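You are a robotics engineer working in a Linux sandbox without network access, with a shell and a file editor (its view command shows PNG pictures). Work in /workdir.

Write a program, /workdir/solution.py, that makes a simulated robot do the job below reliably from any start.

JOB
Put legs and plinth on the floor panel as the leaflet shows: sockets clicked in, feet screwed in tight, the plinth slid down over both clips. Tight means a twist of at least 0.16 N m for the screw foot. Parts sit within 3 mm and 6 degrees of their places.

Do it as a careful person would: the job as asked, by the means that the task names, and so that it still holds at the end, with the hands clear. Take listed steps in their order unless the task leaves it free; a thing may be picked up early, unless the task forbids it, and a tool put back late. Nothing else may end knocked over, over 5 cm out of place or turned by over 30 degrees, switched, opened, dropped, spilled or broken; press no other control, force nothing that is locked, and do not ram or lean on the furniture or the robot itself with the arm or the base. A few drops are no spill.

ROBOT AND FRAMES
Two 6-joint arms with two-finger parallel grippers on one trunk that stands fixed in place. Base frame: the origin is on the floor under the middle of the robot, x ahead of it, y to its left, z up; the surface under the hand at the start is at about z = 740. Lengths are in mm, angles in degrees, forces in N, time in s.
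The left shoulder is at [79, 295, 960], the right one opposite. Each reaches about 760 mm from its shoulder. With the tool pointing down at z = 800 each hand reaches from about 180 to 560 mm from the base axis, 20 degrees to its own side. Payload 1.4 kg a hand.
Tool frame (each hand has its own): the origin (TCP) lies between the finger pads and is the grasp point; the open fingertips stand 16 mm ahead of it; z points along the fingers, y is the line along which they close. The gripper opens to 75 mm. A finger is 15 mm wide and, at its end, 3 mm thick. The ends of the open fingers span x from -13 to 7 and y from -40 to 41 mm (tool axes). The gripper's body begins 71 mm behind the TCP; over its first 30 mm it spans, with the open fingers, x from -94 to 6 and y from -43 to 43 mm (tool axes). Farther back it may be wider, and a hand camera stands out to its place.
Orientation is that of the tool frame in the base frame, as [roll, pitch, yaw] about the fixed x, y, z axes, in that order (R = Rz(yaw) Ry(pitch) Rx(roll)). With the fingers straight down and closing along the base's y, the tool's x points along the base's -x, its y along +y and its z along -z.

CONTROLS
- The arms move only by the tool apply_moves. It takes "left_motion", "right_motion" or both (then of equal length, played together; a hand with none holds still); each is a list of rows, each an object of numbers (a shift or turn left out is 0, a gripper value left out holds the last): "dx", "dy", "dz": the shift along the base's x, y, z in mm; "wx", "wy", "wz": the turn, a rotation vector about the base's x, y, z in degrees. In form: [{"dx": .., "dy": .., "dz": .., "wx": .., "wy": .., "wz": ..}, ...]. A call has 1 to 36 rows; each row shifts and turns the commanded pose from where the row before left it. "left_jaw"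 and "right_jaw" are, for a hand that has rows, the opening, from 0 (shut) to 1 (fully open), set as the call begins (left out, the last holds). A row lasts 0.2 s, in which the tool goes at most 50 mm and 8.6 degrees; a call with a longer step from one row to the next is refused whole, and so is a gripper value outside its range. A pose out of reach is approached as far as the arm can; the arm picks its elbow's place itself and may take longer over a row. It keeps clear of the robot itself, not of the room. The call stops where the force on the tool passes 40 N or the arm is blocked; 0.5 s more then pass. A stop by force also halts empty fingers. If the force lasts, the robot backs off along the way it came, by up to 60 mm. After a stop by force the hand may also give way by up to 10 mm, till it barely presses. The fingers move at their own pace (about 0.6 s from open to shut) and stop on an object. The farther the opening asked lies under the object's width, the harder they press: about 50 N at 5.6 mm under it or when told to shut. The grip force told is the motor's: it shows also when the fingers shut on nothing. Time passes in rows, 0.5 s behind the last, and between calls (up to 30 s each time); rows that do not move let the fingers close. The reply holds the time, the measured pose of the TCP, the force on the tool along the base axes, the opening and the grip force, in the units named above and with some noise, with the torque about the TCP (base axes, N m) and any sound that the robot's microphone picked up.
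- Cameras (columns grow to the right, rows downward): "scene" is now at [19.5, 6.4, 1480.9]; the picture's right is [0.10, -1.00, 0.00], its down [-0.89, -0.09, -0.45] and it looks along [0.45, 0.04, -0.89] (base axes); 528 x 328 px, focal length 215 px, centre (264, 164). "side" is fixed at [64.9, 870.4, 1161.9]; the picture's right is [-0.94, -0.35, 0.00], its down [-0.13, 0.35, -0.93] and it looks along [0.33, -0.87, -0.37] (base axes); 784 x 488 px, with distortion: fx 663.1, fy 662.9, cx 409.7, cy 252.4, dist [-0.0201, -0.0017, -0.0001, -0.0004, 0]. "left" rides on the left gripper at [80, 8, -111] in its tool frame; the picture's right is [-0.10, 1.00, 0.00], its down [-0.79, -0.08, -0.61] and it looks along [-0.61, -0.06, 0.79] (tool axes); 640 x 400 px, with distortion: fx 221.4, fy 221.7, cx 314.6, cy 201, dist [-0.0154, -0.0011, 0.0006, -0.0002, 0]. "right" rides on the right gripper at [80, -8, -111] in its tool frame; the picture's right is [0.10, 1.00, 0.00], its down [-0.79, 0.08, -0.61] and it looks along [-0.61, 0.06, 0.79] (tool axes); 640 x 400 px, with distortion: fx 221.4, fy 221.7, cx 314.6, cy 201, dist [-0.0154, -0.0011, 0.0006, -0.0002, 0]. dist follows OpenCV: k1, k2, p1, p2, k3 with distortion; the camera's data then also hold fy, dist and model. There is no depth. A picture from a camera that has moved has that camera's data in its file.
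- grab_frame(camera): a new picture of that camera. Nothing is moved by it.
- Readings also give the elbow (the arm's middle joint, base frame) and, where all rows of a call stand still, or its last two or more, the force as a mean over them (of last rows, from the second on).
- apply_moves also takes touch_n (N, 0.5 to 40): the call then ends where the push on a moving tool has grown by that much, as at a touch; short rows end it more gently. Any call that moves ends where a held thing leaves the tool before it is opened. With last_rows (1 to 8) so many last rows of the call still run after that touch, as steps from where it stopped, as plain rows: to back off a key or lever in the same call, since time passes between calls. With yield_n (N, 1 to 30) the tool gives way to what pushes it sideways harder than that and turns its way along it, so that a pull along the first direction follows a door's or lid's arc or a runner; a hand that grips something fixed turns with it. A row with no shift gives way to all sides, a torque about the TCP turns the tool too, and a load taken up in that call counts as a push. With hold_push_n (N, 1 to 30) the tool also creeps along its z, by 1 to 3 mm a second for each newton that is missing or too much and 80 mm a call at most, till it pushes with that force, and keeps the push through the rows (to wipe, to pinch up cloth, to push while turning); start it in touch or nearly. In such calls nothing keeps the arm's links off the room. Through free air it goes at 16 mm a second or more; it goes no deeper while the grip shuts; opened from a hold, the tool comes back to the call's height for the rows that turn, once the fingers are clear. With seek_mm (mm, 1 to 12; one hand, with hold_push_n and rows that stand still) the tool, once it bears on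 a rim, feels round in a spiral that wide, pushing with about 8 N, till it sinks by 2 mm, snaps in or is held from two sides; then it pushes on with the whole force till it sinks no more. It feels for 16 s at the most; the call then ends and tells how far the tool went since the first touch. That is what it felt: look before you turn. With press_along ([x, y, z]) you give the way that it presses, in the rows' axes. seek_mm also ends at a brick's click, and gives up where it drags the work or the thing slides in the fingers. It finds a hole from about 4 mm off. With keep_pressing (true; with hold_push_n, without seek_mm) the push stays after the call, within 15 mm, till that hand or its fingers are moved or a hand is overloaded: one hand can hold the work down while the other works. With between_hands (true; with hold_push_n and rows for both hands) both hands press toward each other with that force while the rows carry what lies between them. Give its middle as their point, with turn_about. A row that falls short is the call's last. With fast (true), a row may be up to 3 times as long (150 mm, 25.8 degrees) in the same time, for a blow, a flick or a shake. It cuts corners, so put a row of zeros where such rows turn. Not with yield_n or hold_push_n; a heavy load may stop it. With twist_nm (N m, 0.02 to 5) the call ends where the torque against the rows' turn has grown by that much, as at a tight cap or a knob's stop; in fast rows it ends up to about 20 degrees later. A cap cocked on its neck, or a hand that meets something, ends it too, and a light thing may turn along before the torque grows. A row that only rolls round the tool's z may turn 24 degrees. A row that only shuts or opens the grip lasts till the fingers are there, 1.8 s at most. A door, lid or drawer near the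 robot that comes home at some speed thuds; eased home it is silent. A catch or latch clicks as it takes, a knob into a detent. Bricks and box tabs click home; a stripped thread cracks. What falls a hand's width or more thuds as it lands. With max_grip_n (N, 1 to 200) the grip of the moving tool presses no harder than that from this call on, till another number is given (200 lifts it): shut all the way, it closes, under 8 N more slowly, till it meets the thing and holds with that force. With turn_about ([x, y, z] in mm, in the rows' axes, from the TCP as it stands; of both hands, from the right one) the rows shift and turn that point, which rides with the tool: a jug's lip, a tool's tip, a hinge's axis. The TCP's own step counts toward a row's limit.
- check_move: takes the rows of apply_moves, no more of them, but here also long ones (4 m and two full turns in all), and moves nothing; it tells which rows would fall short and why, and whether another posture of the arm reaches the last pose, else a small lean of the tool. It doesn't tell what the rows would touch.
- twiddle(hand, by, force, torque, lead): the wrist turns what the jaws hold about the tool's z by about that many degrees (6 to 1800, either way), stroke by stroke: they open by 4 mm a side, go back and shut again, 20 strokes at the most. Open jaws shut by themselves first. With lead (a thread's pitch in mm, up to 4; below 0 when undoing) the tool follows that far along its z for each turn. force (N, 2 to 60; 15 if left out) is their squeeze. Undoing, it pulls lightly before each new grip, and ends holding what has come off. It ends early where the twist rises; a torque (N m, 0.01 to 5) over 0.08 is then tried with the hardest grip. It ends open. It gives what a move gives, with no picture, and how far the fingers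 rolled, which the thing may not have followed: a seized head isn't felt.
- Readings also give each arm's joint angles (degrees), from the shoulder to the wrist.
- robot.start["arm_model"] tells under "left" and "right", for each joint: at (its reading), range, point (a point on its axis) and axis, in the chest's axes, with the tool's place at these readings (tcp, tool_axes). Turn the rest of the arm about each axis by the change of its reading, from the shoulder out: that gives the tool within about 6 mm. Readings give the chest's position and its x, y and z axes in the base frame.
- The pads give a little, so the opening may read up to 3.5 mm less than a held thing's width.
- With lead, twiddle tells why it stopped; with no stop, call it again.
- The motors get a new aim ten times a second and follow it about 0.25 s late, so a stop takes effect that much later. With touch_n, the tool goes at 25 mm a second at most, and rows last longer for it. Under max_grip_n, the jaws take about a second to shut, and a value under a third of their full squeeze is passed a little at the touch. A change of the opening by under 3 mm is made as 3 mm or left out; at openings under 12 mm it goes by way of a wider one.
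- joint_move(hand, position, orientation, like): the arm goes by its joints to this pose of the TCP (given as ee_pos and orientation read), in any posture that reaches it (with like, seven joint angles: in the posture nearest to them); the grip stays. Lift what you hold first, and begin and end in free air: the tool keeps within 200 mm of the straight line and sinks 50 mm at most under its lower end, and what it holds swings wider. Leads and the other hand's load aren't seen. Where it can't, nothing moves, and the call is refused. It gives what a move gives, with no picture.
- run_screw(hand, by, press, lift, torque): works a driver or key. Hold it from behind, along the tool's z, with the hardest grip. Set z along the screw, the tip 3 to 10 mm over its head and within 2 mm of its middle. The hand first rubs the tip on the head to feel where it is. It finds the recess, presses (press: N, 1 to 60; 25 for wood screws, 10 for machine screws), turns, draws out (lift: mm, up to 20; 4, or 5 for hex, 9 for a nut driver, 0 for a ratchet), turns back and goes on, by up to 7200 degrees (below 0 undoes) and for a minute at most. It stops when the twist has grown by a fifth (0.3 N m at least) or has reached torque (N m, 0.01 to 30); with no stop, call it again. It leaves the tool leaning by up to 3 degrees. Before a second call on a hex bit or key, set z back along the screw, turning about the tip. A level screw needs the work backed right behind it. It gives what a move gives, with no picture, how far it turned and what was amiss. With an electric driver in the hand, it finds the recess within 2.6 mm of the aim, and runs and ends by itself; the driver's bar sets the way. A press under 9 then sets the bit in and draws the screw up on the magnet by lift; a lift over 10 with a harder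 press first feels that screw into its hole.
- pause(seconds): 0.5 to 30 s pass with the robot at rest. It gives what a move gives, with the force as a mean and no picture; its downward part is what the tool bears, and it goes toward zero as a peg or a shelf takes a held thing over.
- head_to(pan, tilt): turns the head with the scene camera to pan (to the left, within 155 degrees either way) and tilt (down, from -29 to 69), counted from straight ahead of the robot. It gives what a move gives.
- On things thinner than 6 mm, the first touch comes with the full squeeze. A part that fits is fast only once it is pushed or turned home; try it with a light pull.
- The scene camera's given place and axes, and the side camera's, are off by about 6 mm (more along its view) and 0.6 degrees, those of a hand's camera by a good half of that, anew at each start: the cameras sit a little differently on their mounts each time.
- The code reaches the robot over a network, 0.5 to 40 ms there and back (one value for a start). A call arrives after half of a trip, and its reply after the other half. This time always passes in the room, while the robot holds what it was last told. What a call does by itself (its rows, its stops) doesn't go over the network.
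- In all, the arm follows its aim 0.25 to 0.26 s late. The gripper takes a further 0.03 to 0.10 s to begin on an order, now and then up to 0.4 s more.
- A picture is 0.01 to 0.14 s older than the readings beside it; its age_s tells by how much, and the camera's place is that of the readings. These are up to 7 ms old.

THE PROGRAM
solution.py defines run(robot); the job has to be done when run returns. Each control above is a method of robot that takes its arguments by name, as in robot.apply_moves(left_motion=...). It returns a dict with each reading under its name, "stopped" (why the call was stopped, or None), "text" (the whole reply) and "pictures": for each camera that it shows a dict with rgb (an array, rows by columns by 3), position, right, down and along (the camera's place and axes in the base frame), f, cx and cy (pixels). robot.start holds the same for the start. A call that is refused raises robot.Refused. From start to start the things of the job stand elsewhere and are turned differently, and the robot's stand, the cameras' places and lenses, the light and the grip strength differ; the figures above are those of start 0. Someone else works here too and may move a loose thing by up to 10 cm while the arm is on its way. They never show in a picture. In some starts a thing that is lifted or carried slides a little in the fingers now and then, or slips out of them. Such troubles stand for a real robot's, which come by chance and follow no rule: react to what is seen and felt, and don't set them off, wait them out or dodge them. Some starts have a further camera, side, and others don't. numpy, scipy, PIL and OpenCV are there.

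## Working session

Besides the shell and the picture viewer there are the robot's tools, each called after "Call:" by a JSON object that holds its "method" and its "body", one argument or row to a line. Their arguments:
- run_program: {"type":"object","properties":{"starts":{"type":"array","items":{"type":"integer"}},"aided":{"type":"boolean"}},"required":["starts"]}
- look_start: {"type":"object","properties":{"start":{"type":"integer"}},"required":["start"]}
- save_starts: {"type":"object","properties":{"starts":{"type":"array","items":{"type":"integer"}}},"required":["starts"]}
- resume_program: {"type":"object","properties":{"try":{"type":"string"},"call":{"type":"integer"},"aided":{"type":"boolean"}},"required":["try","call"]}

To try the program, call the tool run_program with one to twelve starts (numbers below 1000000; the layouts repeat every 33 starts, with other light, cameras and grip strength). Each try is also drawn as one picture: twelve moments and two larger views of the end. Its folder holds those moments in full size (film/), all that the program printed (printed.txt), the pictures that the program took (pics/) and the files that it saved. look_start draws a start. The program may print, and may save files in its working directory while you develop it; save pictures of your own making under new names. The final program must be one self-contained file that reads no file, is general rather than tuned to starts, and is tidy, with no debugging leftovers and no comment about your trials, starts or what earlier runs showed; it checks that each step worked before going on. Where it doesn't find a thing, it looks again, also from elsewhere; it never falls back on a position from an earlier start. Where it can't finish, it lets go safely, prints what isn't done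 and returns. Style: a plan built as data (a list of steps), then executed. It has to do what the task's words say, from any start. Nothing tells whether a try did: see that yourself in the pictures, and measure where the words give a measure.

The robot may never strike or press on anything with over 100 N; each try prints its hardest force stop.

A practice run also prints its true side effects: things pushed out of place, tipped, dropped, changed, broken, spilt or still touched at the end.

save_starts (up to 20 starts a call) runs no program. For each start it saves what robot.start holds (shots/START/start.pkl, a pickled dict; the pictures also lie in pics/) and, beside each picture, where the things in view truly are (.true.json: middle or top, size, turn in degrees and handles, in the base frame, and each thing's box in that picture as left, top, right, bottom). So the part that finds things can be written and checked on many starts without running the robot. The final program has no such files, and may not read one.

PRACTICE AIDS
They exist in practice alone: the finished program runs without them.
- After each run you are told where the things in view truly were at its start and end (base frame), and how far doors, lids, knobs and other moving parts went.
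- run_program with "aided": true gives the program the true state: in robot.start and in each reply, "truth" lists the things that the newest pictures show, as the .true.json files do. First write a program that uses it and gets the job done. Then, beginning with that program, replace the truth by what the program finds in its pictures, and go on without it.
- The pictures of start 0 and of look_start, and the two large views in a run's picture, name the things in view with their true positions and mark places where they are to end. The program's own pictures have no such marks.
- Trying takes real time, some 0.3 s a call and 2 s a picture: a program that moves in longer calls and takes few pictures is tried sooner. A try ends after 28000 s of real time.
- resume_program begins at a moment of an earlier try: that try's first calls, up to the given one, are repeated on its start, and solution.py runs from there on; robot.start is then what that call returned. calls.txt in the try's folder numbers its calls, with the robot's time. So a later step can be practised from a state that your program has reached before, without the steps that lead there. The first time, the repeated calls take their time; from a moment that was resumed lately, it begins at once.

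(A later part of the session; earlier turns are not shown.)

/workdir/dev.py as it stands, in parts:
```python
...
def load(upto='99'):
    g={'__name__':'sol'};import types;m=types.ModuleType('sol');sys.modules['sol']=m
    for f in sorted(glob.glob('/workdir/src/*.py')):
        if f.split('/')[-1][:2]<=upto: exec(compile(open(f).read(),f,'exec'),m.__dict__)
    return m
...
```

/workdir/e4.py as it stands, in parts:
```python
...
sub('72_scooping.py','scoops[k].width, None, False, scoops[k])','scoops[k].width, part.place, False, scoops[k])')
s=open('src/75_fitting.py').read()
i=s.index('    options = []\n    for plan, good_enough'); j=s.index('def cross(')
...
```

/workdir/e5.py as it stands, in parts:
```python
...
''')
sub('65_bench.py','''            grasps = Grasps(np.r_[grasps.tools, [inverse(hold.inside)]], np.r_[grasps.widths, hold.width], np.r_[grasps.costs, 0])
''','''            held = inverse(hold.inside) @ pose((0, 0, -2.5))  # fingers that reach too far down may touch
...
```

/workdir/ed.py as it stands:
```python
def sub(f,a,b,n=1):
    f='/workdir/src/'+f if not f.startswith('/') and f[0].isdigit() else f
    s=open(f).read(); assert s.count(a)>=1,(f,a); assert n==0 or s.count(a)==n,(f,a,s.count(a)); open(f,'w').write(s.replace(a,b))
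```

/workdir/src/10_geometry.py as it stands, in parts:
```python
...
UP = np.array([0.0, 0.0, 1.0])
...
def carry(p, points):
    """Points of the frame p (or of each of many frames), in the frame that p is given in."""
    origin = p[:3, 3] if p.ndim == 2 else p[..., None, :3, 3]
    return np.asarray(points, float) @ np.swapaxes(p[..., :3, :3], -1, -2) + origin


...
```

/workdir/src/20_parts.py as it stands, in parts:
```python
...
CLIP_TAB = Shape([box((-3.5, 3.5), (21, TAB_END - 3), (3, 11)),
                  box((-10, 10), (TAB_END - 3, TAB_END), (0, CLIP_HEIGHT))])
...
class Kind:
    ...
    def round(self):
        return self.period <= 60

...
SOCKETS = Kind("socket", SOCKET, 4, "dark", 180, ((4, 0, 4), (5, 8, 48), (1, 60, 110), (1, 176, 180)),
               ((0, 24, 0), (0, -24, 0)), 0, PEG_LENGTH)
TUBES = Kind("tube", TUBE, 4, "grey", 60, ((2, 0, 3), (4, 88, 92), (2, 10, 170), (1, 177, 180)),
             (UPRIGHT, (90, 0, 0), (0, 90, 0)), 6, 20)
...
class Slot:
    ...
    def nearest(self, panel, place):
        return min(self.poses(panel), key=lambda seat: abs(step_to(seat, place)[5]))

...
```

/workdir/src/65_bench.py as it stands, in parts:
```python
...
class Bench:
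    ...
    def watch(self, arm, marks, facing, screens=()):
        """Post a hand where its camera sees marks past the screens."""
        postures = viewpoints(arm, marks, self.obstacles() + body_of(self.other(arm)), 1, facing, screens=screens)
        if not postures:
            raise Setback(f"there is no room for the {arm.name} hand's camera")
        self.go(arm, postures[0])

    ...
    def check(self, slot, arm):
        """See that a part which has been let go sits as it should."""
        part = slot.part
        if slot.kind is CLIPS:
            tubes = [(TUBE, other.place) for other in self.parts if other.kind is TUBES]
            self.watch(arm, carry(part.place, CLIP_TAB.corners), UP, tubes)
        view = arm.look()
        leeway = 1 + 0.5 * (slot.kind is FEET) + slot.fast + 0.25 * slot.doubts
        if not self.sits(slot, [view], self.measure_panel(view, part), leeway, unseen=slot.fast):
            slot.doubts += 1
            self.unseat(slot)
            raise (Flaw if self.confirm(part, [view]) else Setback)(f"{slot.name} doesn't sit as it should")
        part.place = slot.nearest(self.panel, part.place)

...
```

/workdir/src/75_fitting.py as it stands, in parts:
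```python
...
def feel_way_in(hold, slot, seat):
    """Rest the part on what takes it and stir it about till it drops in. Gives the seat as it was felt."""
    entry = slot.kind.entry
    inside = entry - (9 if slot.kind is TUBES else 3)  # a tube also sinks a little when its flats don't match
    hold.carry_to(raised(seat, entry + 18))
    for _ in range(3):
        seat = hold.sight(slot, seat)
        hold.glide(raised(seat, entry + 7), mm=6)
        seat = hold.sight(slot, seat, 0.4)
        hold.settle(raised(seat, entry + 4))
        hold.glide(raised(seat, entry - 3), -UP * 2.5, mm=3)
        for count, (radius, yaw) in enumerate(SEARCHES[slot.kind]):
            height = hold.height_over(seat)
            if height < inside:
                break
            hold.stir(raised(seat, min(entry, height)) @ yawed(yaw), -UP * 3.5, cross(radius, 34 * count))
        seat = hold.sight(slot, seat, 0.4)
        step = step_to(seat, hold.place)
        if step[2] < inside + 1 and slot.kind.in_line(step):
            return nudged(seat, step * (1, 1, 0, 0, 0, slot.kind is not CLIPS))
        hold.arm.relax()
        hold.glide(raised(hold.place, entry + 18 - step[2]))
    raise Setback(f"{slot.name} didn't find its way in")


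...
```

```bash
cd /workdir && cat harness.py mk.sh lg.sh lq.sh; cat ov.py; cat dbg.py | head -80; ls
```

```text
import os, pickle, threading, time, traceback, sys, io
np.set_printoptions(precision=1, suppress=True, linewidth=200)
def watchdog(sec):
    t = threading.Timer(sec, lambda: os._exit(3)); t.daemon = True; t.start()
LOGF = []
def log(*a):
    if not LOGF: LOGF.append(open('log.txt', 'w'))
    print(*a, file=LOGF[0], flush=True)
class Spy:
    """counts calls; keeps truth"""
    def __init__(s, r): s.r = r; s.start = r.start; s.Refused = r.Refused; s.n = 0; s.pic = 0; s.t = 0; s.truth = list(r.start.get('truth') or []); s.calls = open('trace.txt', 'w')
    def __getattr__(s, k):
        f = getattr(s.r, k)
        def g(**a):
            try: d = f(**a)
            except s.Refused as e: s.n += 1; log('REFUSED', k, e); raise
            s.n += 1; s.t = d.get('time', s.t)
            if d.get('truth'): s.truth = d['truth']
            h = 'left' if 'left_motion' in a else 'right'
            if k == 'apply_moves':
                print(s.n, s.t, h[0], len(a[h + '_motion']), {x: round(y, 2) for x, y in a.items() if 'motion' not in x} or '', d[h + '_ee_pos'], 'F', d[h + '_force'], 'T', d[h + '_torque'], 'o', d[h + '_opening'], d.get('heard') or '', d['stopped'] or '', file=s.calls, flush=True)
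            if d.get('stopped') or d.get('heard'): log(f'   !! #{s.n}', d.get('stopped'), d.get('heard'))
            if 'out of reach' in d.get('text', ''): log(f'   !! #{s.n}', [l for l in d['text'].split('\n') if 'reach' in l][0][:300])
            return d
        return g
G = globals(); SPY = []; DEPTH = [0]; VIEWS = []
NAMED = ['SOCKETS', 'TUBES', 'CLIPS', 'FEET', 'PLINTHS', 'BUMP']
CLASSES = ['Bench', 'Arm', 'Build', 'Part', 'Slot', 'Hold']
class P(pickle.Pickler):
    def persistent_id(s, o):
        if isinstance(o, Spy): return 'robot'
        if isinstance(o, (Kind, Shape)): return [n for n in NAMED if G[n] is o][0]
        if isinstance(o, type) and o.__name__ in CLASSES: return o.__name__
class U(pickle.Unpickler):
    def persistent_load(s, n): return SPY[0] if n == 'robot' else G[n]
def checkpoint(bench):
    for a in bench.arms: a.reply = {k: v for k, v in a.reply.items() if k != 'pictures'}
    P(open(f'cp{SPY[0].n}.pkl', 'wb')).dump(bench)
def brief(x):
    if isinstance(x, np.ndarray) and x.shape == (4, 4): return f'<{x[:3, 3].round(1)} y{heading(x[:, 0]):.0f} t{tilt_of(x):.0f}>'
    if isinstance(x, Part): return f'{x.kind.name}{brief(x.place)}'
    if isinstance(x, (Slot, Arm)): return x.name
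    if isinstance(x, Move):
        if x.scoop: return f'Scoop({x.cost:.1f} {x.arm.name} swing {x.scoop.swing} edge {x.scoop.edge.round()} {turn_of(x.scoop.grasp @ DOWN).round()})'
        return f'Move({x.cost:.1f} {x.arm.name} w{x.width:.0f} at goal {turn_of(x.goal @ x.grasp @ DOWN).round()} {brief(x.goal)} {"last" if x.last else "rest"})'
    if isinstance(x, Fit): return f'Fit({x.support:.2f} n{x.seen:.0f})'
    if isinstance(x, Stroke): return f'Stroke({x.arm.name} {x.pitch} {x.first} {x.last})'
    if isinstance(x, (tuple, list)): return ' '.join(map(brief, x[:3])) if len(x) < 4 else ''
    if isinstance(x, (bool, np.bool_)) or x is None: return str(x)
    if isinstance(x, (float, int)): return f'{x:.1f}'
    return ''
def truth_near(kind, place):
    c = [t for t in SPY[0].truth if t['name'].endswith(kind.name)]
    if not c: return ''
    m = carry(place, kind.middle); t = min(c, key=lambda t: np.linalg.norm(np.array(t['centre']) - m))
    return f'TRUE d{(m - t["centre"]).round()} y{t["yaw"]:.0f} t{t["tilt"]}'
def trace(owner, name, post=None, pre=False):
    f = owner[name] if isinstance(owner, dict) else getattr(owner, name)
    def g(*a, **k):
        ind = ' ' * DEPTH[0]; t = time.time()
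        if pre: log(f'{ind}{name}(', *filter(None, map(brief, a)), f') #{SPY[0].n}'); DEPTH[0] += 1
        try: r = f(*a, **k)
        finally: DEPTH[0] -= pre
        if post: log(f'{ind}{name} #{SPY[0].n}', post(r, *a), *([f'({time.time() - t:.0f}s)'] if time.time() - t > 6 else []))
        return r
    if isinstance(owner, dict): owner[name] = g
    else: setattr(owner, name, g)
FITS = []
_locate = locate
def locate(shape, guess, *a, **k):
    f = _locate(shape, guess, *a, **k); FITS.append((shape, f, step_to(guess, f.place))); return f
def fits():
    s = ' '.join(f'{"" if sh in [k.shape for k in KINDS] else "P"}{f.support:.2f}/{f.seen:.0f}{d.round().astype(int)}'.replace('  ', ' ').replace('[ ', '[') for sh, f, d in FITS[-4:]); FITS.clear(); return s
_look = Arm.look
def look(arm):
    v = _look(arm); VIEWS.append((arm.name, SPY[0].n, v.joints, v.opening)); return v
Arm.look = look
def state(h, seat): return f'e{step_to(seat, h.place).round(1)} F{h.arm.force}'
for n in ('put_in', 'hang_plinth', 'tighten', 'draw_panel_near', 'put_aside', 'free_hands', 'set_down', 'scoop_up'): trace(G, n, pre=True)
trace(G, 'choose_part', lambda r, *a: brief(r[:2]))
trace(G, 'choose_stroke', lambda r, *a: brief(r))
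trace(G, 'take', lambda h, b, p, m: f'o{h.arm.opening} e{step_to(p.place @ m.grasp, h.arm.tool).round(1)} tool {turn_of(h.arm.tool @ DOWN).round()}')
trace(G, 'plan_scoop', lambda r, *a: brief(r))
trace(G, 'lift_off', lambda r, h, *a: fits() + ' ' + truth_near(h.part.kind, h.place))
trace(G, 'work_down', lambda r, h, seat, *a: f'{r} ' + state(h, seat))
trace(G, 'click_in', lambda r, h, slot, seat: f'{r}')
trace(Hold, 'stir', lambda r, h, place, f, sw: f'{np.linalg.norm(sw[0]):.0f} ' + state(h, place))
trace(Hold, 'sight', lambda seat, h, *a: fits() + ' ' + state(h, seat))
trace(Stroke, 'spin', lambda r, s, foot, sink: f'o{s.arm.opening} F{s.arm.force} T{s.arm.torque[2]:.2f}')
trace(Stroke, 'pull', lambda r, s, foot: f'{r} yaw {s.yaw:.0f} F{s.arm.force} T{s.arm.torque[2]:.2f}')
trace(Bench, 'confirm', lambda r, b, p, *a: f'{r} {brief(p)} {fits()} ' + truth_near(p.kind, p.place))
trace(Bench, 'sits', lambda r, b, s, v, panel, l: f'{r} {s.name} {fits()} ' + truth_near(s.kind, s.nearest(panel, s.part.place)))
trace(Bench, 'plan_move', lambda r, b, p, *a: brief(r))
trace(Bench, 'calibrate', lambda r, b: brief(b.panel))
trace(Bench, 'survey', lambda r, b: f'panel {brief(b.panel)} missing {[(k.name, n) for k, n in b.missing().items()]}' + ''.join('\n      ' + brief(p) for p in b.loose))
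_Step = Step
def Step(name, done, do):
    def do2():
        log(f'== {name} #{SPY[0].n} t={SPY[0].t} real={time.time() - T0:.0f}'); checkpoint(BENCH[0])
        if any(name.startswith(s) for s in STOP_AT) or time.time() - T0 > LIMIT or BENCH[0].setbacks >= MAXSET: raise KeyboardInterrupt
        try: do()
        except Setback as e: log('SETBACK', e); raise
        except Exception: log('CRASH', traceback.format_exc()); raise
    return _Step(name, done, do2)
_Bench = Bench; BENCH = []; T0 = time.time(); RESUME = None; STOP_AT = (); LIMIT = 4200; MAXSET = 8
_run = run
def run(robot):
    watchdog(9000); SPY.append(Spy(robot)); spy = SPY[0]
    def make(_):
        if RESUME:
            G['Bench'] = _Bench; BENCH.append(U(open(f'/workdir/runs/{RESUME[0]}/cp{RESUME[1]}.pkl', 'rb')).load()); spy.n = RESUME[1]
        else: G['Bench'] = _Bench; BENCH.append(_Bench(spy))
        return BENCH[0]
    G['Bench'] = make
    try: _run(spy)
    except KeyboardInterrupt: pass
    except Exception: log(traceback.format_exc()); print('CRASH', traceback.format_exc()[-300:])
    log(f'END #{spy.n} t={spy.t} real={time.time() - T0:.0f}')
    pickle.dump(dict(views=VIEWS, errors=[a.build.errors for a in BENCH[0].arms], mounts=[a.build.stated_mount for a in BENCH[0].arms], white=[a.white for a in BENCH[0].arms]), open('views.pkl', 'wb'))
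#!/bin/bash
cd /workdir; (for f in src/*.py; do cat $f; echo; echo; done; cat harness.py "$@") > solution.py; python3 -m py_compile solution.py
#!/bin/bash
# lg.sh START [RUN]
d=$(ls -d /workdir/runs/${2:-*}_start$1 | tail -1); sed 's/\([^ ]\)  */\1 /g; s/\[ /[/g; s/ \]/]/g; s/-0\. /0 /g; s/\. / /g; s/\.\]/]/g' $d/log.txt
#!/bin/bash
# lq.sh START RUN FROMCALL TOCALL : compact log without survey confirms
./lg.sh $1 $2 | python3 -c "
import sys,re
a,b=int(sys.argv[1]),int(sys.argv[2]); n=0; sv=False
for l in sys.stdin:
    m=re.search(r'#(\d+)',l)
    if m: n=int(m.group(1))
    if l.startswith('=='): sv='find the panel' in l
    if a<=n<=b and not re.match(r' [a-z]+<',l) and not (sv and l.startswith('confirm') and 'True' in l[:20]) and not (l.startswith('sits') and 'True' in l[:18]):
        l=re.sub(r'( P?\d\.\d\d/\d+\[[^\]]*\])+',lambda m:' '+' '.join(x.split('[')[0] for x in m.group(0).replace('] ',']|').strip().split('|')[:4]),l.rstrip())
        print(l[:190])
" $3 $4
STOP_AT = ('put in socket',)
import sys,os,glob,pickle,json
sys.path.insert(0,'/workdir')
import dev
from dev import *
import types
sys.modules.setdefault('solution',S)
class U(pickle.Unpickler):
    def persistent_load(s,n): return None if n=='robot' else getattr(S,n)
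    def find_class(s,m,n): return getattr(S,n) if hasattr(S,n) and not m.startswith('numpy') else super().find_class(m,n)
def rundir(start,run='*'): return sorted(glob.glob(f'/workdir/runs/{run}_start{start}'))[-1].split('/')[-1]
def bench_at(run,n):
    cps=sorted(int(f.split('cp')[-1][:-4]) for f in glob.glob(f'/workdir/runs/{run}/cp*.pkl'))
    c=[k for k in cps if k<=n][-1]; return U(open(f'/workdir/runs/{run}/cp{c}.pkl','rb')).load()
def views(run,bench,lo=0,hi=10**9):
    st=pickle.load(open(f'/workdir/runs/{run}/views.pkl','rb')); N=[n for n,c in piclist(run) if c in('left','right')]
    N=N[len(N)-len(st['views']):]; V={}
    for (h,n,q,o),k in zip(st['views'],N):
        if lo<=n<=hi:
            v=View(picture(run,k,h)); v.joints,v.opening,v.arm,v.n,v.k=q,o,bench.arms[h=='right'],n,k; V[n]=v.arm.place_camera(v)
    return V
def full(v,items,others=(),scale=1.5,gamma=.7):
    im=(255*(v.image[...,::-1]/255)**gamma).clip(0,255).astype(np.uint8); im=cv2.resize(im,None,fx=scale,fy=scale,interpolation=cv2.INTER_CUBIC)
    for s,T in items:
        for p in v.project(carry(T,s.points[v.open_edges(s,T,[o for o in others if o[1] is not T])])): cv2.circle(im,tuple(np.round((p+.5)*scale-.5).astype(int)),1,(0,0,255),-1)
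    return np.ascontiguousarray(im[::-1,::-1])
C.pkl
D.pkl
__pycache__
base.py
cal.pkl
cal.py
cal2.py
cal3.py
cal4.py
cam.py
ce.py
cs.py
cy.py
d1.py
d2.py
dbg.py
dev.py
dims.py
e1.py
e10.py
e11.py
e12.py
e13.py
e2.py
e3.py
e4.py
e5.py
e6.py
e7.py
e8.py
e9.py
ed.py
es.py
exlib.py
exp.py
fix1.py
fix2.py
harness.py
ih.pkl
ih.py
ihd.py
ihe.py
ihf.py
ihg.py
kin0.py
lg.sh
lg2.sh
lint.py
lq.sh
mem.py
mk.sh
mos.py
o1.txt
o_cal.py
o_r.py
ov.py
ov_jm.py
pe.py
pe_out.txt
pics
pl.py
pp.py
pp2.py
q1.py
q2.py
q3.py
recal.py
runs
shots
solution.py
sp.py
src
src_old
st.py
start0
t1.py
t10.py
t11.py
t12.py
t13.py
t14.py
t15.py
t16.py
t17.py
t18.py
t19.py
t2.py
t20.py
t3.py
t4.py
t5.py
t6.py
t7.py
t8.py
t9.py
tr.py
v
```

```bash
cd /workdir && python3 - <<'E'
from ed import sub
sub('75_fitting.py', """    inside = entry - (9 if slot.kind is TUBES else 3)  # a tube also sinks a little when its flats don't match
""", """    inside = entry - {SOCKETS: 3, TUBES: 9}.get(slot.kind, 6)  # a tube also sinks a little when its flats don't match
""")
sub('65_bench.py', """            self.watch(arm, carry(part.place, CLIP_TAB.corners), UP, tubes)
""", """            self.watch(arm, carry(slot.nearest(self.panel, part.place), CLIP_TAB.corners), UP, tubes)
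""")
E
./lq.sh 9 039 0 9999 | grep -n -i "scoop\|SETBACK\|== " | tail -50
```

```text
1:== find the panel and the parts #0 t=0 real=0
20:== put in socket 4 #65 t=164.5 real=325
39:== draw the panel within reach #94 t=218.0 real=392
44:== find the panel and the parts #119 t=255.9 real=437
62:== put in socket 3 #158 t=332.4 real=524
82:== put in socket 2 #191 t=412.0 real=610
110:== make room for socket 1 #243 t=502.1 real=734
119:== put in socket 1 #263 t=538.8 real=776
136:== put in tube 1 #292 t=583.3 real=843
156:== put in tube 2 #318 t=630.9 real=915
171:== put in tube 3 #340 t=663.1 real=964
189:== put in tube 4 #367 t=716.8 real=1067
206:== put in clip 1 #394 t=777.4 real=1176
211: plan_scoop #394 Scoop(33.1 right swing -50 edge [20 7 0] [0 0 -70])
228:SETBACK clip 1 doesn't sit as it should
229:== put in clip 1 #422 t=837.6 real=1275
238:== put in clip 2 #438 t=871.6 real=1312
242: plan_scoop #438 Scoop(33.1 right swing -50 edge [20 7 0] [0 0 -70])
243: choose_part #438 clip<[758.4 -164.8 740.9] y-175 t7> Scoop(33.1 right swing -50 edge [20 7 0] [0 0 -70])
246: plan_scoop #441 Scoop(33.0 right swing -44 edge [20 7 0] [0 0 -70])
248: scoop_up( clip<[763.7 -161.3 737.6] y-174 t1> Scoop(33.0 right swing -44 edge [20 7 0] [0 0 -70]) ) #443
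249:SETBACK something is in the fingers' way
250:== find the panel and the parts #446 t=894.1 real=1328
259:== put in clip 2 #485 t=973.0 real=1406
263: plan_scoop #485 None
264:SETBACK no way was found to bring a clip to its place
265:== find the panel and the parts #485 t=973.0 real=1406
274:== put in clip 2 #523 t=1060.3 real=1481
278: plan_scoop #523 None
279:SETBACK no way was found to bring a clip to its place
280:== find the panel and the parts #523 t=1060.3 real=1482
289:== put in clip 2 #561 t=1144.4 real=1561
293: plan_scoop #561 None
294:SETBACK no way was found to bring a clip to its place
295:== find the panel and the parts #561 t=1144.4 real=1561
304:== put in clip 2 #599 t=1234.3 real=1643
308: plan_scoop #599 None
309:SETBACK no way was found to bring a clip to its place
310:== find the panel and the parts #599 t=1234.3 real=1643
319:== put in clip 2 #637 t=1323.5 real=1725
323: plan_scoop #637 None
324:SETBACK no way was found to bring a clip to its place
325:== find the panel and the parts #637 t=1323.5 real=1725
334:== put in clip 2 #675 t=1411.0 real=1802
338: plan_scoop #675 Scoop(36.3 right swing -50 edge [20 -7 0] [0 0 70])
339: choose_part #675 clip<[758.9 -165.4 741] y-173 t6> Scoop(36.3 right swing -50 edge [20 -7 0] [0 0 70])
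341: scoop_up( clip<[762.8 -163.1 738.3] y-174 t1> Scoop(36.3 right swing -50 edge [20 -7 0] [0 0 70]) ) #678
342:SETBACK the clip has slipped from the fingers
343:== find the panel and the parts #688 t=1451.0 real=1824
```

```bash
cd /workdir && cat src/25_kinematics.py | head -150; ls runs | tail -12
```

```text
# ---------------------------------------------------------------- the arms' build

JOINT_LOW = np.array([-148, -88, 18, -88, 2, -118.0])
JOINT_HIGH = np.array([173, 118, 175, 88, 178, 118.0])
UPPER_ARM, FOREARM, WRIST_LINK = 264, (245, 60), 74
STIFFNESS = np.array([80, 80, 80, 10, 10, 10.0])  # N m per radian
WRIST_IN_TOOL = np.array([-44, 0, -166.25])
DOWN = pose(rotation=(0, 180, 0))

FINGER_TIP = np.r_[box((-4, 6), (0, 3), (16,)), box((-25, 6), (0, 8), (-10,))]
FINGER = np.r_[box((-4, 6), (0, 3), (16,)), box((-46, 6), (0, 19), (-35,)), box((-50, 6), (0, 26), (-50, -62))]
FINGER_BACK = np.r_[box((-46,), (0, 19), (-35,)), box((-94, -46), (0, 26), (-50, -66))]
PALM = box((-94, 8), (-45, 45), (-105, -68))
WRIST = box((-84, -4), (-40, 40), (-140, -105))
CAMERA_STALK = box((0, 97), (-24, 24), (-135, -94))


def pointing(yaw=0.0, pitch=0.0, roll=0.0):
    """Turn of a tool that points down, then leans sideways by roll and toward its yaw by pitch."""
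    return yawed(yaw) @ pose(rotation=(0, -pitch, 0)) @ pose(rotation=(roll, 0, 0)) @ DOWN


def both_fingers(points, opening):
    one = points + (0, opening / 2, 0)
    return [one, one * (1, -1, 1)]


@functools.cache
def hand_shape(opening):
    return Shape([*both_fingers(FINGER, opening), *both_fingers(FINGER_BACK, opening), PALM, WRIST], spacing=50)


def link_poses(side, joints):
    """For joint readings (n x 6): the tool's poses, and the places of shoulder, elbow and both wrist joints."""
    q = np.atleast_2d(joints)
    azimuth = np.radians(-side * q[:, 0])
    outward = np.c_[np.cos(azimuth), np.sin(azimuth), np.zeros(len(q))]

    def link(out, up, lean):
        cos, sin = np.cos(np.radians(lean))[:, None], np.sin(np.radians(lean))[:, None]
        return outward * (out * cos + up * sin) + UP * (up * cos - out * sin)

    lean = q[:, 1:4].sum(1) - 180
    shoulder = (60, 300 * side, 960) + 20 * outward
    elbow = shoulder + link(0, UPPER_ARM, q[:, 1])
    knuckle = elbow + link(*FOREARM, q[:, 1] + q[:, 2] - 90)
    wrist = knuckle + link(0, -WRIST_LINK, lean)
    angles = np.c_[-side * q[:, 0], lean, side * (q[:, 4] - 90)]
    axes = Rotation.from_euler("ZYX", angles, True) * Rotation.from_rotvec(np.outer(side * q[:, 5], UP), True)
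    tool = np.tile(np.eye(4), (len(q), 1, 1))
    tool[:, :3, :3] = axes.as_matrix() @ DOWN[:3, :3]
    tool[:, :3, 3] = wrist - tool[:, :3, :3] @ WRIST_IN_TOOL
    return tool, np.stack([shoulder, elbow, knuckle, wrist], 1)


def read_pose(side, joints):
    """The tool's pose as the robot reckons it from the joint readings."""
    tool = link_poses(side, joints)[0]
    return tool if np.ndim(joints) == 2 else tool[0]


def read_joints(side, tool):
    """The inverse of read_pose. Out of reach, the elbow's angle comes out under its limit."""
    x, y, z = np.moveaxis(tool[..., :3, 3] + tool[..., :3, :3] @ WRIST_IN_TOOL - (60, 300 * side, 960), -1, 0)
    azimuth = np.arctan2(y, x)
    axes = tool[..., :3, :3] @ DOWN[:3, :3]
    cos, sin = np.cos(azimuth)[..., None], np.sin(azimuth)[..., None]
    out, across = cos * axes[..., 0, :] + sin * axes[..., 1, :], cos * axes[..., 1, :] - sin * axes[..., 0, :]
    lean = np.arctan2(out[..., 2], axes[..., 2, 2])
    roll, spin = np.arcsin(np.clip(-across[..., 2], -1, 1)), np.arctan2(across[..., 0], across[..., 1])
    x, z = np.hypot(x, y) - 20 + WRIST_LINK * np.sin(lean), z + WRIST_LINK * np.cos(lean)
    span, forearm = np.hypot(x, z), np.hypot(*FOREARM)

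    def corner(a, b, opposite):
        return np.arccos(np.clip((a ** 2 + b ** 2 - opposite ** 2) / (2 * a * b), -1, 1))

    shoulder = np.pi / 2 - np.arctan2(z, x) - corner(span, UPPER_ARM, forearm)
    elbow = np.pi - corner(UPPER_ARM, forearm, span) + math.atan2(FOREARM[1], FOREARM[0])
    elbow -= np.maximum(span - UPPER_ARM - forearm, 0) / 100
    return np.degrees(np.stack([-side * azimuth, shoulder, elbow, lean + np.pi - shoulder - elbow,
                                np.pi / 2 + side * roll, side * spin], -1))


def joint_room(joints):
    """Degrees left to the nearest joint limit."""
    return np.minimum(joints - JOINT_LOW, JOINT_HIGH - joints).min(-1)


def within_limits(joints):
    """Readings that the joints can take and that leave the tool about where these would put it."""
    short = np.maximum(JOINT_LOW[2] - joints[..., 2:3], 0)
    joints = joints + short * (0, 0, 1, -1, 0, 0) + np.minimum(short, 4) / 2 * (0, -1, 0, 1, 0, 0)
    return np.clip(joints, JOINT_LOW - 0.5, JOINT_HIGH + 0.5)


class Build:
    """One arm as it truly is. Its errors: joint zeros (6), the camera's place and turn (6),
    the base's lean and place (5), and how much more than usual four joints give under weight."""

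    SPREAD = np.array([1, 1, 1, 3, 3, 3, 4, 4, 4, 0.5, 0.5, 0.5, 1, 1, 10, 10, 10, 0.03, 0.06, 0.2, 0.2])
    USUAL_GIVE = np.array([0.05, 0.12, 0.33, 0.25])

    def __init__(self, side, stated_mount, errors=np.zeros(len(SPREAD))):
        self.side, self.stated_mount, self.errors = side, stated_mount, errors
        self.mount = nudged(stated_mount, errors[6:12])
        foot = np.array([60, 300 * side, 900.0])
        self.stand = pose(foot + errors[14:17], (*errors[12:14], 0)) @ pose(-foot)

    def with_errors(self, errors):
        return Build(self.side, self.stated_mount, errors)

    def offsets(self, joints):
        """What the joints' true angles have over their readings."""
        _, shoulder, elbow, pitch, roll, _ = np.radians(np.moveaxis(joints, -1, 0))
        lean = shoulder + elbow + pitch
        at_wrist = np.sin(lean) * (0.97 + 0.63 * np.sin(roll))
        at_elbow = at_wrist + 5.1 * np.sin(shoulder + elbow - 0.24)
        torques = np.stack([at_elbow + 8.5 * np.sin(shoulder), at_elbow, at_wrist,
                            -0.63 * np.cos(roll) * np.cos(lean)], -1)
        result = np.zeros_like(joints) + self.errors[:6]
        result[..., 1:5] += torques * (self.USUAL_GIVE + self.errors[17:]) + 0.12 * np.tanh(torques / 0.08)
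        return result

    def tool(self, joints):
        return self.stand @ read_pose(self.side, joints + self.offsets(joints))

    def camera(self, joints):
        return self.tool(joints) @ self.mount

    def joints(self, tool):
        true = read_joints(self.side, inverse(self.stand) @ tool)
        return true - self.offsets(true - self.offsets(true - self.errors[:6]))

    def links(self, joints):
        tool, places = link_poses(self.side, joints + self.offsets(joints))
        return self.stand @ tool, carry(self.stand, places)

    def strain(self, joints, point, force, torque=(0, 0, 0)):
        """By how much the joints' aims must lead for the tool to exert a force (at a point) and a torque."""
        tool = self.tool(joints)
        moment = np.cross(point - tool[:3, 3], force) / 1000 + torque
        steps = np.array([step_to(tool, moved) for moved in self.tool(joints + 0.1 * np.eye(6))]) / 0.1
        return np.degrees((np.degrees(steps[:, :3]) @ force / 1000 + steps[:, 3:] @ moment) / STIFFNESS)
037_start9
038_start16
038_start21
038_start4
038_start7
039_start10
039_start11
039_start17
039_start19
039_start30
039_start6
039_start9
```

```bash
cd /workdir && sed 's/  */ /g' runs/039_start9/trace.txt | awk '$1>=438 && $1<=447 || $1>=676 && $1<=688' | cut -c1-200; ./lq.sh 9 039 675 690; ./lq.sh 10 039 0 9999 | grep -i "scoop\|SETBACK" | head -30
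```

```text
439 877.8 l 21 {'left_jaw': 1.0} [266.4, 434.5, 962.7] F [0.4, -0.7, -0.2] T [-0.01, 0.02, -0.04] o 74.8 
440 884.2 r 27 {'right_jaw': 0.35} [711.8, -190.3, 840.1] F [0.7, -0.5, 0.0] T [-0.01, 0.0, -0.02] o 25.9 
442 887.4 r 7 {'right_jaw': 0.35} [714.4, -187.3, 830.1] F [-1.1, -0.6, 1.0] T [0.01, 0.01, -0.03] o 25.9 
444 889.8 r 6 [733.1, -176.0, 809.2] F [-1.1, -0.7, 0.8] T [0.03, 0.02, 0.03] o 25.9 
445 892.0 r 8 [733.8, -175.9, 778.9] F [-0.8, 0.6, -0.1] T [-0.02, 0.03, 0.01] o 25.9 
446 894.1 r 8 [712.4, -183.9, 823.9] F [1.3, -0.9, -1.1] T [0.01, 0.0, 0.0] o 25.9 
447 900.4 r 26 {'right_jaw': 1.0} [271.8, -428.0, 961.0] F [0.1, 0.2, -0.1] T [0.03, -0.04, 0.0] o 74.8 
676 1429.0 l 12 {'left_jaw': 1.0} [265.7, 435.5, 961.1] F [0.3, 0.2, -0.3] T [0.01, -0.02, -0.01] o 74.8 
677 1434.4 r 23 {'right_jaw': 0.35} [708.3, -152.4, 838.4] F [-0.7, 0.7, 0.7] T [0.02, 0.03, -0.01] o 25.9 
679 1436.9 r 6 [729.5, -153.3, 811.0] F [-0.7, 0.8, -0.1] T [0.05, 0.02, -0.03] o 25.9 
680 1439.0 r 8 [728.5, -154.1, 775.8] F [-0.7, -1.0, 0.5] T [0.02, 0.01, 0.0] o 25.9 
681 1439.8 r 1 [727.4, -155.4, 772.1] F [-0.5, 0.0, -0.1] T [0.0, 0.05, 0.01] o 25.9 
682 1440.5 r 1 [726.3, -155.9, 769.4] F [-1.5, -0.8, 0.6] T [0.01, 0.02, 0.02] o 25.9 
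683 1442.6 r 8 [727.8, -155.9, 759.2] F [-1.2, -1.0, 0.9] T [0.01, -0.01, 0.03] o 25.9 
684 1444.8 r 8 {'right_jaw': 0.35} [741.5, -158.4, 759.3] F [-0.5, -0.2, 0.0] T [0.02, -0.01, 0.01] o 25.9 
685 1446.3 r 5 {'right_jaw': 0.27} [739.7, -158.9, 757.3] F [-0.5, 0.1, 0.4] T [0.02, 0.04, -0.01] o 19.7 
686 1447.9 r 5 {'right_jaw': 0.19} [738.2, -158.8, 754.9] F [0.0, 0.1, 0.9] T [0.0, 0.01, 0.01] o 13.8 
687 1448.8 r 1 {'max_grip_n': 200, 'right_jaw': 0.0} [738.5, -159.7, 757.5] F [-5.1, -0.7, 0.9] T [0.02, -0.05, -0.01] o 0.0 
688 1451.0 r 8 [740.6, -157.8, 790.3] F [0.6, 0.0, 0.0] T [0.03, -0.03, -0.02] o 0.0 
survey #675 panel <[404.9 48.7 758] y-95 t0> missing []
      foot<[414 -146.3 749] y167 t1>
      foot<[506.5 -173.7 749.2] y91 t1>
      foot<[587.1 -245.9 748.3] y-123 t0>
      clip<[758.9 -165.4 741] y-173 t6>
      foot<[497.1 -288 749.5] y163 t2>
      plinth<[512 -351.7 748.6] y180 t0> (77s)
== put in clip 2 #675 t=1411.0 real=1802
put_in( clip 2 ) #675
 plan_move #675 None
 plan_move #675 None
 plan_scoop #675 Scoop(36.3 right swing -50 edge [20 -7 0] [0 0 70])
 choose_part #675 clip<[758.9 -165.4 741] y-173 t6> Scoop(36.3 right swing -50 edge [20 -7 0] [0 0 70])
 confirm #678 True clip<[762.8 -163.1 738.3] y-174 t1> 0.69/133 0.72/133 0.54/144 0.55/144 TRUE d[4 -1 -2] y6 t0
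 scoop_up( clip<[762.8 -163.1 738.3] y-174 t1> Scoop(36.3 right swing -50 edge [20 -7 0] [0 0 70]) ) #678
SETBACK the clip has slipped from the fingers
== find the panel and the parts #688 t=1451.0 real=1824
END #688 t=1451.0 real=1824
 plan_scoop #186 None
 plan_scoop #243 None
SETBACK the socket didn't stay where it was set down
 plan_scoop #430 Scoop(29.9 right swing -41 edge [-18 10 0] [0 0 -120])
 plan_scoop #462 Scoop(29.9 right swing -41 edge [-18 10 0] [0 0 -120])
 choose_part #462 clip<[727.6 -173.8 739] y36 t4> Scoop(29.9 right swing -41 edge [-18 10 0] [0 0 -120])
 scoop_up( clip<[728.4 -175.9 738.7] y35 t0> Scoop(29.9 right swing -41 edge [-18 10 0] [0 0 -120]) ) #464
SETBACK the clip has slipped from the fingers
 plan_scoop #518 Scoop(31.5 right swing -44 edge [-18 10 0] [0 0 -120])
 choose_part #518 clip<[728.8 -109 738.7] y35 t5> Scoop(31.5 right swing -44 edge [-18 10 0] [0 0 -120])
 scoop_up( clip<[730.1 -110.4 738.9] y35 t1> Scoop(31.5 right swing -44 edge [-18 10 0] [0 0 -120]) ) #521
SETBACK the right arm was stopped: stopped in row 6 (right hand): the held thing left the tool; the commanded pose is now the measured one
SETBACK no foot was found
SETBACK no foot was found
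SETBACK no foot was found
SETBACK no foot was found
SETBACK no foot was found
```

```bash
cd /workdir && ls shots | head -50 | tr '\n' ' '; python3 - <<'E'
import json,glob,numpy as np
for s in range(33):
    f=sorted(glob.glob(f'/workdir/shots/{s}/pics/*scene*.true.json'))
    if not f: print(s,'none'); continue
    T=json.load(open(f[0]))
    if s==9: print([ (t['name'],np.round(t['centre']).tolist(),t.get('size'),t.get('yaw')) for t in T if 'tray' in t['name'] or 'clip' in t['name']])
    out=[]
    for t in T:
        if t['name'].endswith('clip'):
            c=np.array(t['centre']); r=np.hypot(c[0]-60,abs(c[1])-300)
            out.append(f"({c[0]:.0f},{c[1]:.0f}) r{r:.0f} y{t['yaw']:.0f}")
    print(s,out)
E
```

```text
0 1 10 11 12 13 14 15 16 17 18 19 2 20 21 22 23 24 25 26 27 28 29 3 30 31 32 33 34 35 4 5 6 7 8 9 Traceback (most recent call last):
  File "<stdin>", line 9, in <module>
TypeError: string indices must be integers, not 'str'
```

```bash
cd /workdir && python3 - <<'E'
import json,glob,numpy as np
for s in range(36):
    fs=sorted(glob.glob(f'/workdir/shots/{s}/pics/*.true.json'))
    T={}
    for f in fs:
        J=json.load(open(f))
        J=J['things'] if isinstance(J,dict) and 'things' in J else J
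        if s==0 and f==fs[0]: print(type(J), (list(J.items())[:2] if isinstance(J,dict) else J[:2]))
        for t in (J if isinstance(J,list) else []): T[(t['name'],tuple(np.round(t.get('centre',t.get('top',[0])))))]=t
    out=[]
    for t in T.values():
        if t['name'].endswith('clip') or 'tray' in t['name']:
            c=np.array(t.get('centre',t.get('top'))); r=np.hypot(c[0]-60,abs(c[1])-300)
            out.append(f"{t['name'][-4:]}({c[0]:.0f},{c[1]:.0f},{c[2]:.0f}) r{r:.0f} y{t['yaw']:.0f}")
    print(s,*out)
E
sed 's/  */ /g' runs/039_start10/trace.txt | awk '$1>=462 && $1<=476' | cut -c1-200
```

```text
<class 'list'> [{'name': 'floor panel', 'centre': [418.0, -4.0, 749.0], 'size': [298.0, 300.0, 18.0], 'yaw': -92.0, 'tilt': 0, 'foot_top_z': [740.0, 758.0], 'box': [43, 50, 285, 216]}, {'name': 'leg tube', 'centre': [217.0, 418.0, 794.0], 'size': [33.0, 33.0, 90.0], 'yaw': -140.0, 'tilt': 0, 'foot_top_z': [749.0, 839.0], 'box': [474, -10, 549, 2]}]
0 clip(512,-229,756) r458 y141 clip(523,-325,753) r464 y41
1 clip(613,-227,747) r558 y95 clip(557,-337,756) r498 y-41
2 clip(627,-207,747) r575 y-11 clip(500,-310,756) r440 y90
3 clip(550,-175,756) r506 y90 clip(619,-244,754) r562 y100
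4 clip(505,-220,756) r452 y-114 clip(556,-342,756) r498 y-58
5 clip(621,-221,753) r567 y166 clip(612,-316,756) r552 y60
6 clip(722,-230,747) r666 y134 clip(567,-237,756) r511 y179
7 clip(627,-138,747) r590 y123 clip(485,-284,756) r425 y-77
8 clip(504,-105,756) r485 y132 clip(493,-205,756) r443 y153
9 clip(760,-170,747) r712 y6 clip(670,-266,753) r611 y-17
10 clip(723,-172,747) r675 y-145 clip(619,-243,756) r562 y-31
11 clip(585,-177,756) r539 y-133 clip(533,-291,756) r473 y-178
12 clip(523,-205,753) r473 y-89 clip(450,-310,756) r390 y90
13 clip(500,-175,756) r457 y90 clip(577,-252,752) r519 y-121
14 clip(556,-179,747) r511 y-76 clip(491,-271,756) r432 y119
15 clip(492,-237,756) r437 y90 clip(541,-315,756) r481 y158
16 clip(500,-225,756) r446 y90 clip(499,-297,756) r439 y-22
17 clip(711,-190,747) r660 y-36 clip(550,-289,756) r490 y110
18 clip(574,-194,753) r525 y123 clip(500,-260,756) r442 y90
19 clip(599,-202,756) r548 y-103 clip(577,-308,756) r517 y-157
20 clip(708,-212,747) r654 y51 clip(551,-240,756) r495 y-72
21 clip(484,-164,756) r445 y-39 clip(471,-248,756) r414 y165
22 clip(585,-265,747) r526 y-4 clip(500,-310,756) r440 y90
23 clip(671,-181,747) r622 y-106 clip(537,-215,756) r485 y158
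24 clip(619,-171,747) r574 y179 clip(475,-267,756) r416 y24
25 clip(513,-184,755) r468 y-106 clip(445,-289,756) r385 y-27
26 clip(450,-125,756) r427 y90 clip(503,-200,756) r454 y39
27 clip(544,-249,756) r487 y101 clip(589,-347,756) r531 y-131
28 clip(598,-242,747) r541 y18 clip(481,-296,756) r421 y159
29 clip(450,-175,756) r410 y90 clip(521,-245,753) r464 y-58
30 clip(626,-153,753) r585 y118 clip(529,-238,756) r473 y23
31 clip(525,-160,756) r486 y-86 clip(528,-265,756) r469 y-95
32 clip(575,-206,747) r524 y137 clip(457,-293,756) r397 y8
33 clip(512,-229,756) r458 y141 clip(523,-325,753) r464 y41
34 clip(613,-227,747) r558 y95 clip(557,-337,756) r498 y-41
35 clip(627,-207,747) r575 y-11 clip(500,-310,756) r440 y90
463 898.8 r 11 {'right_jaw': 0.35} [682.6, -185.4, 834.9] F [0.0, 0.1, 0.6] T [-0.02, 0.0, 0.01] o 26.4 
465 901.4 r 6 [699.9, -186.4, 810.1] F [4.5, 0.4, -0.7] T [-0.02, 0.05, 0.02] o 26.4 
466 903.5 r 8 [700.5, -187.0, 777.0] F [2.8, 0.6, -0.2] T [0.05, 0.04, 0.0] o 26.4 
467 904.2 r 1 [699.1, -187.2, 770.4] F [0.4, 0.4, 0.8] T [0.0, 0.02, -0.04] o 26.4 
468 906.4 r 8 [701.2, -186.4, 761.5] F [0.1, 0.0, 0.6] T [0.02, 0.03, 0.0] o 26.4 
469 908.5 r 8 {'right_jaw': 0.35} [713.2, -185.6, 761.4] F [-2.1, -0.5, 1.4] T [-0.02, 0.01, 0.01] o 26.4 
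470 910.3 r 5 {'right_jaw': 0.27} [713.0, -186.6, 759.6] F [-1.2, 0.1, 3.6] T [0.0, 0.03, -0.04] o 20.2 
471 912.2 r 6 {'right_jaw': 0.19} [712.4, -186.3, 757.6] F [0.3, 0.3, 1.4] T [-0.02, 0.01, 0.01] o 14.2 
472 913.2 r 1 {'max_grip_n': 200, 'right_jaw': 0.0} [708.5, -186.7, 753.2] F [-0.7, 0.0, 1.6] T [0.01, -0.07, -0.02] o 0.0 
473 915.5 r 9 [709.1, -187.2, 789.9] F [-0.6, 0.2, 0.2] T [0.04, -0.02, -0.01] o 0.0 
474 916.2 r 1 [710.0, -188.2, 790.5] F [3.0, 0.0, 0.0] T [-0.01, 0.01, -0.04] o 0.0 
475 917.0 r 1 [710.8, -188.2, 790.6] F [-1.4, 1.1, 0.6] T [-0.01, -0.04, -0.02] o 0.0 
476 917.7 r 1 [712.4, -188.2, 792.4] F [-2.2, -0.1, -0.3] T [0.02, -0.01, -0.03] o 0.0 
```

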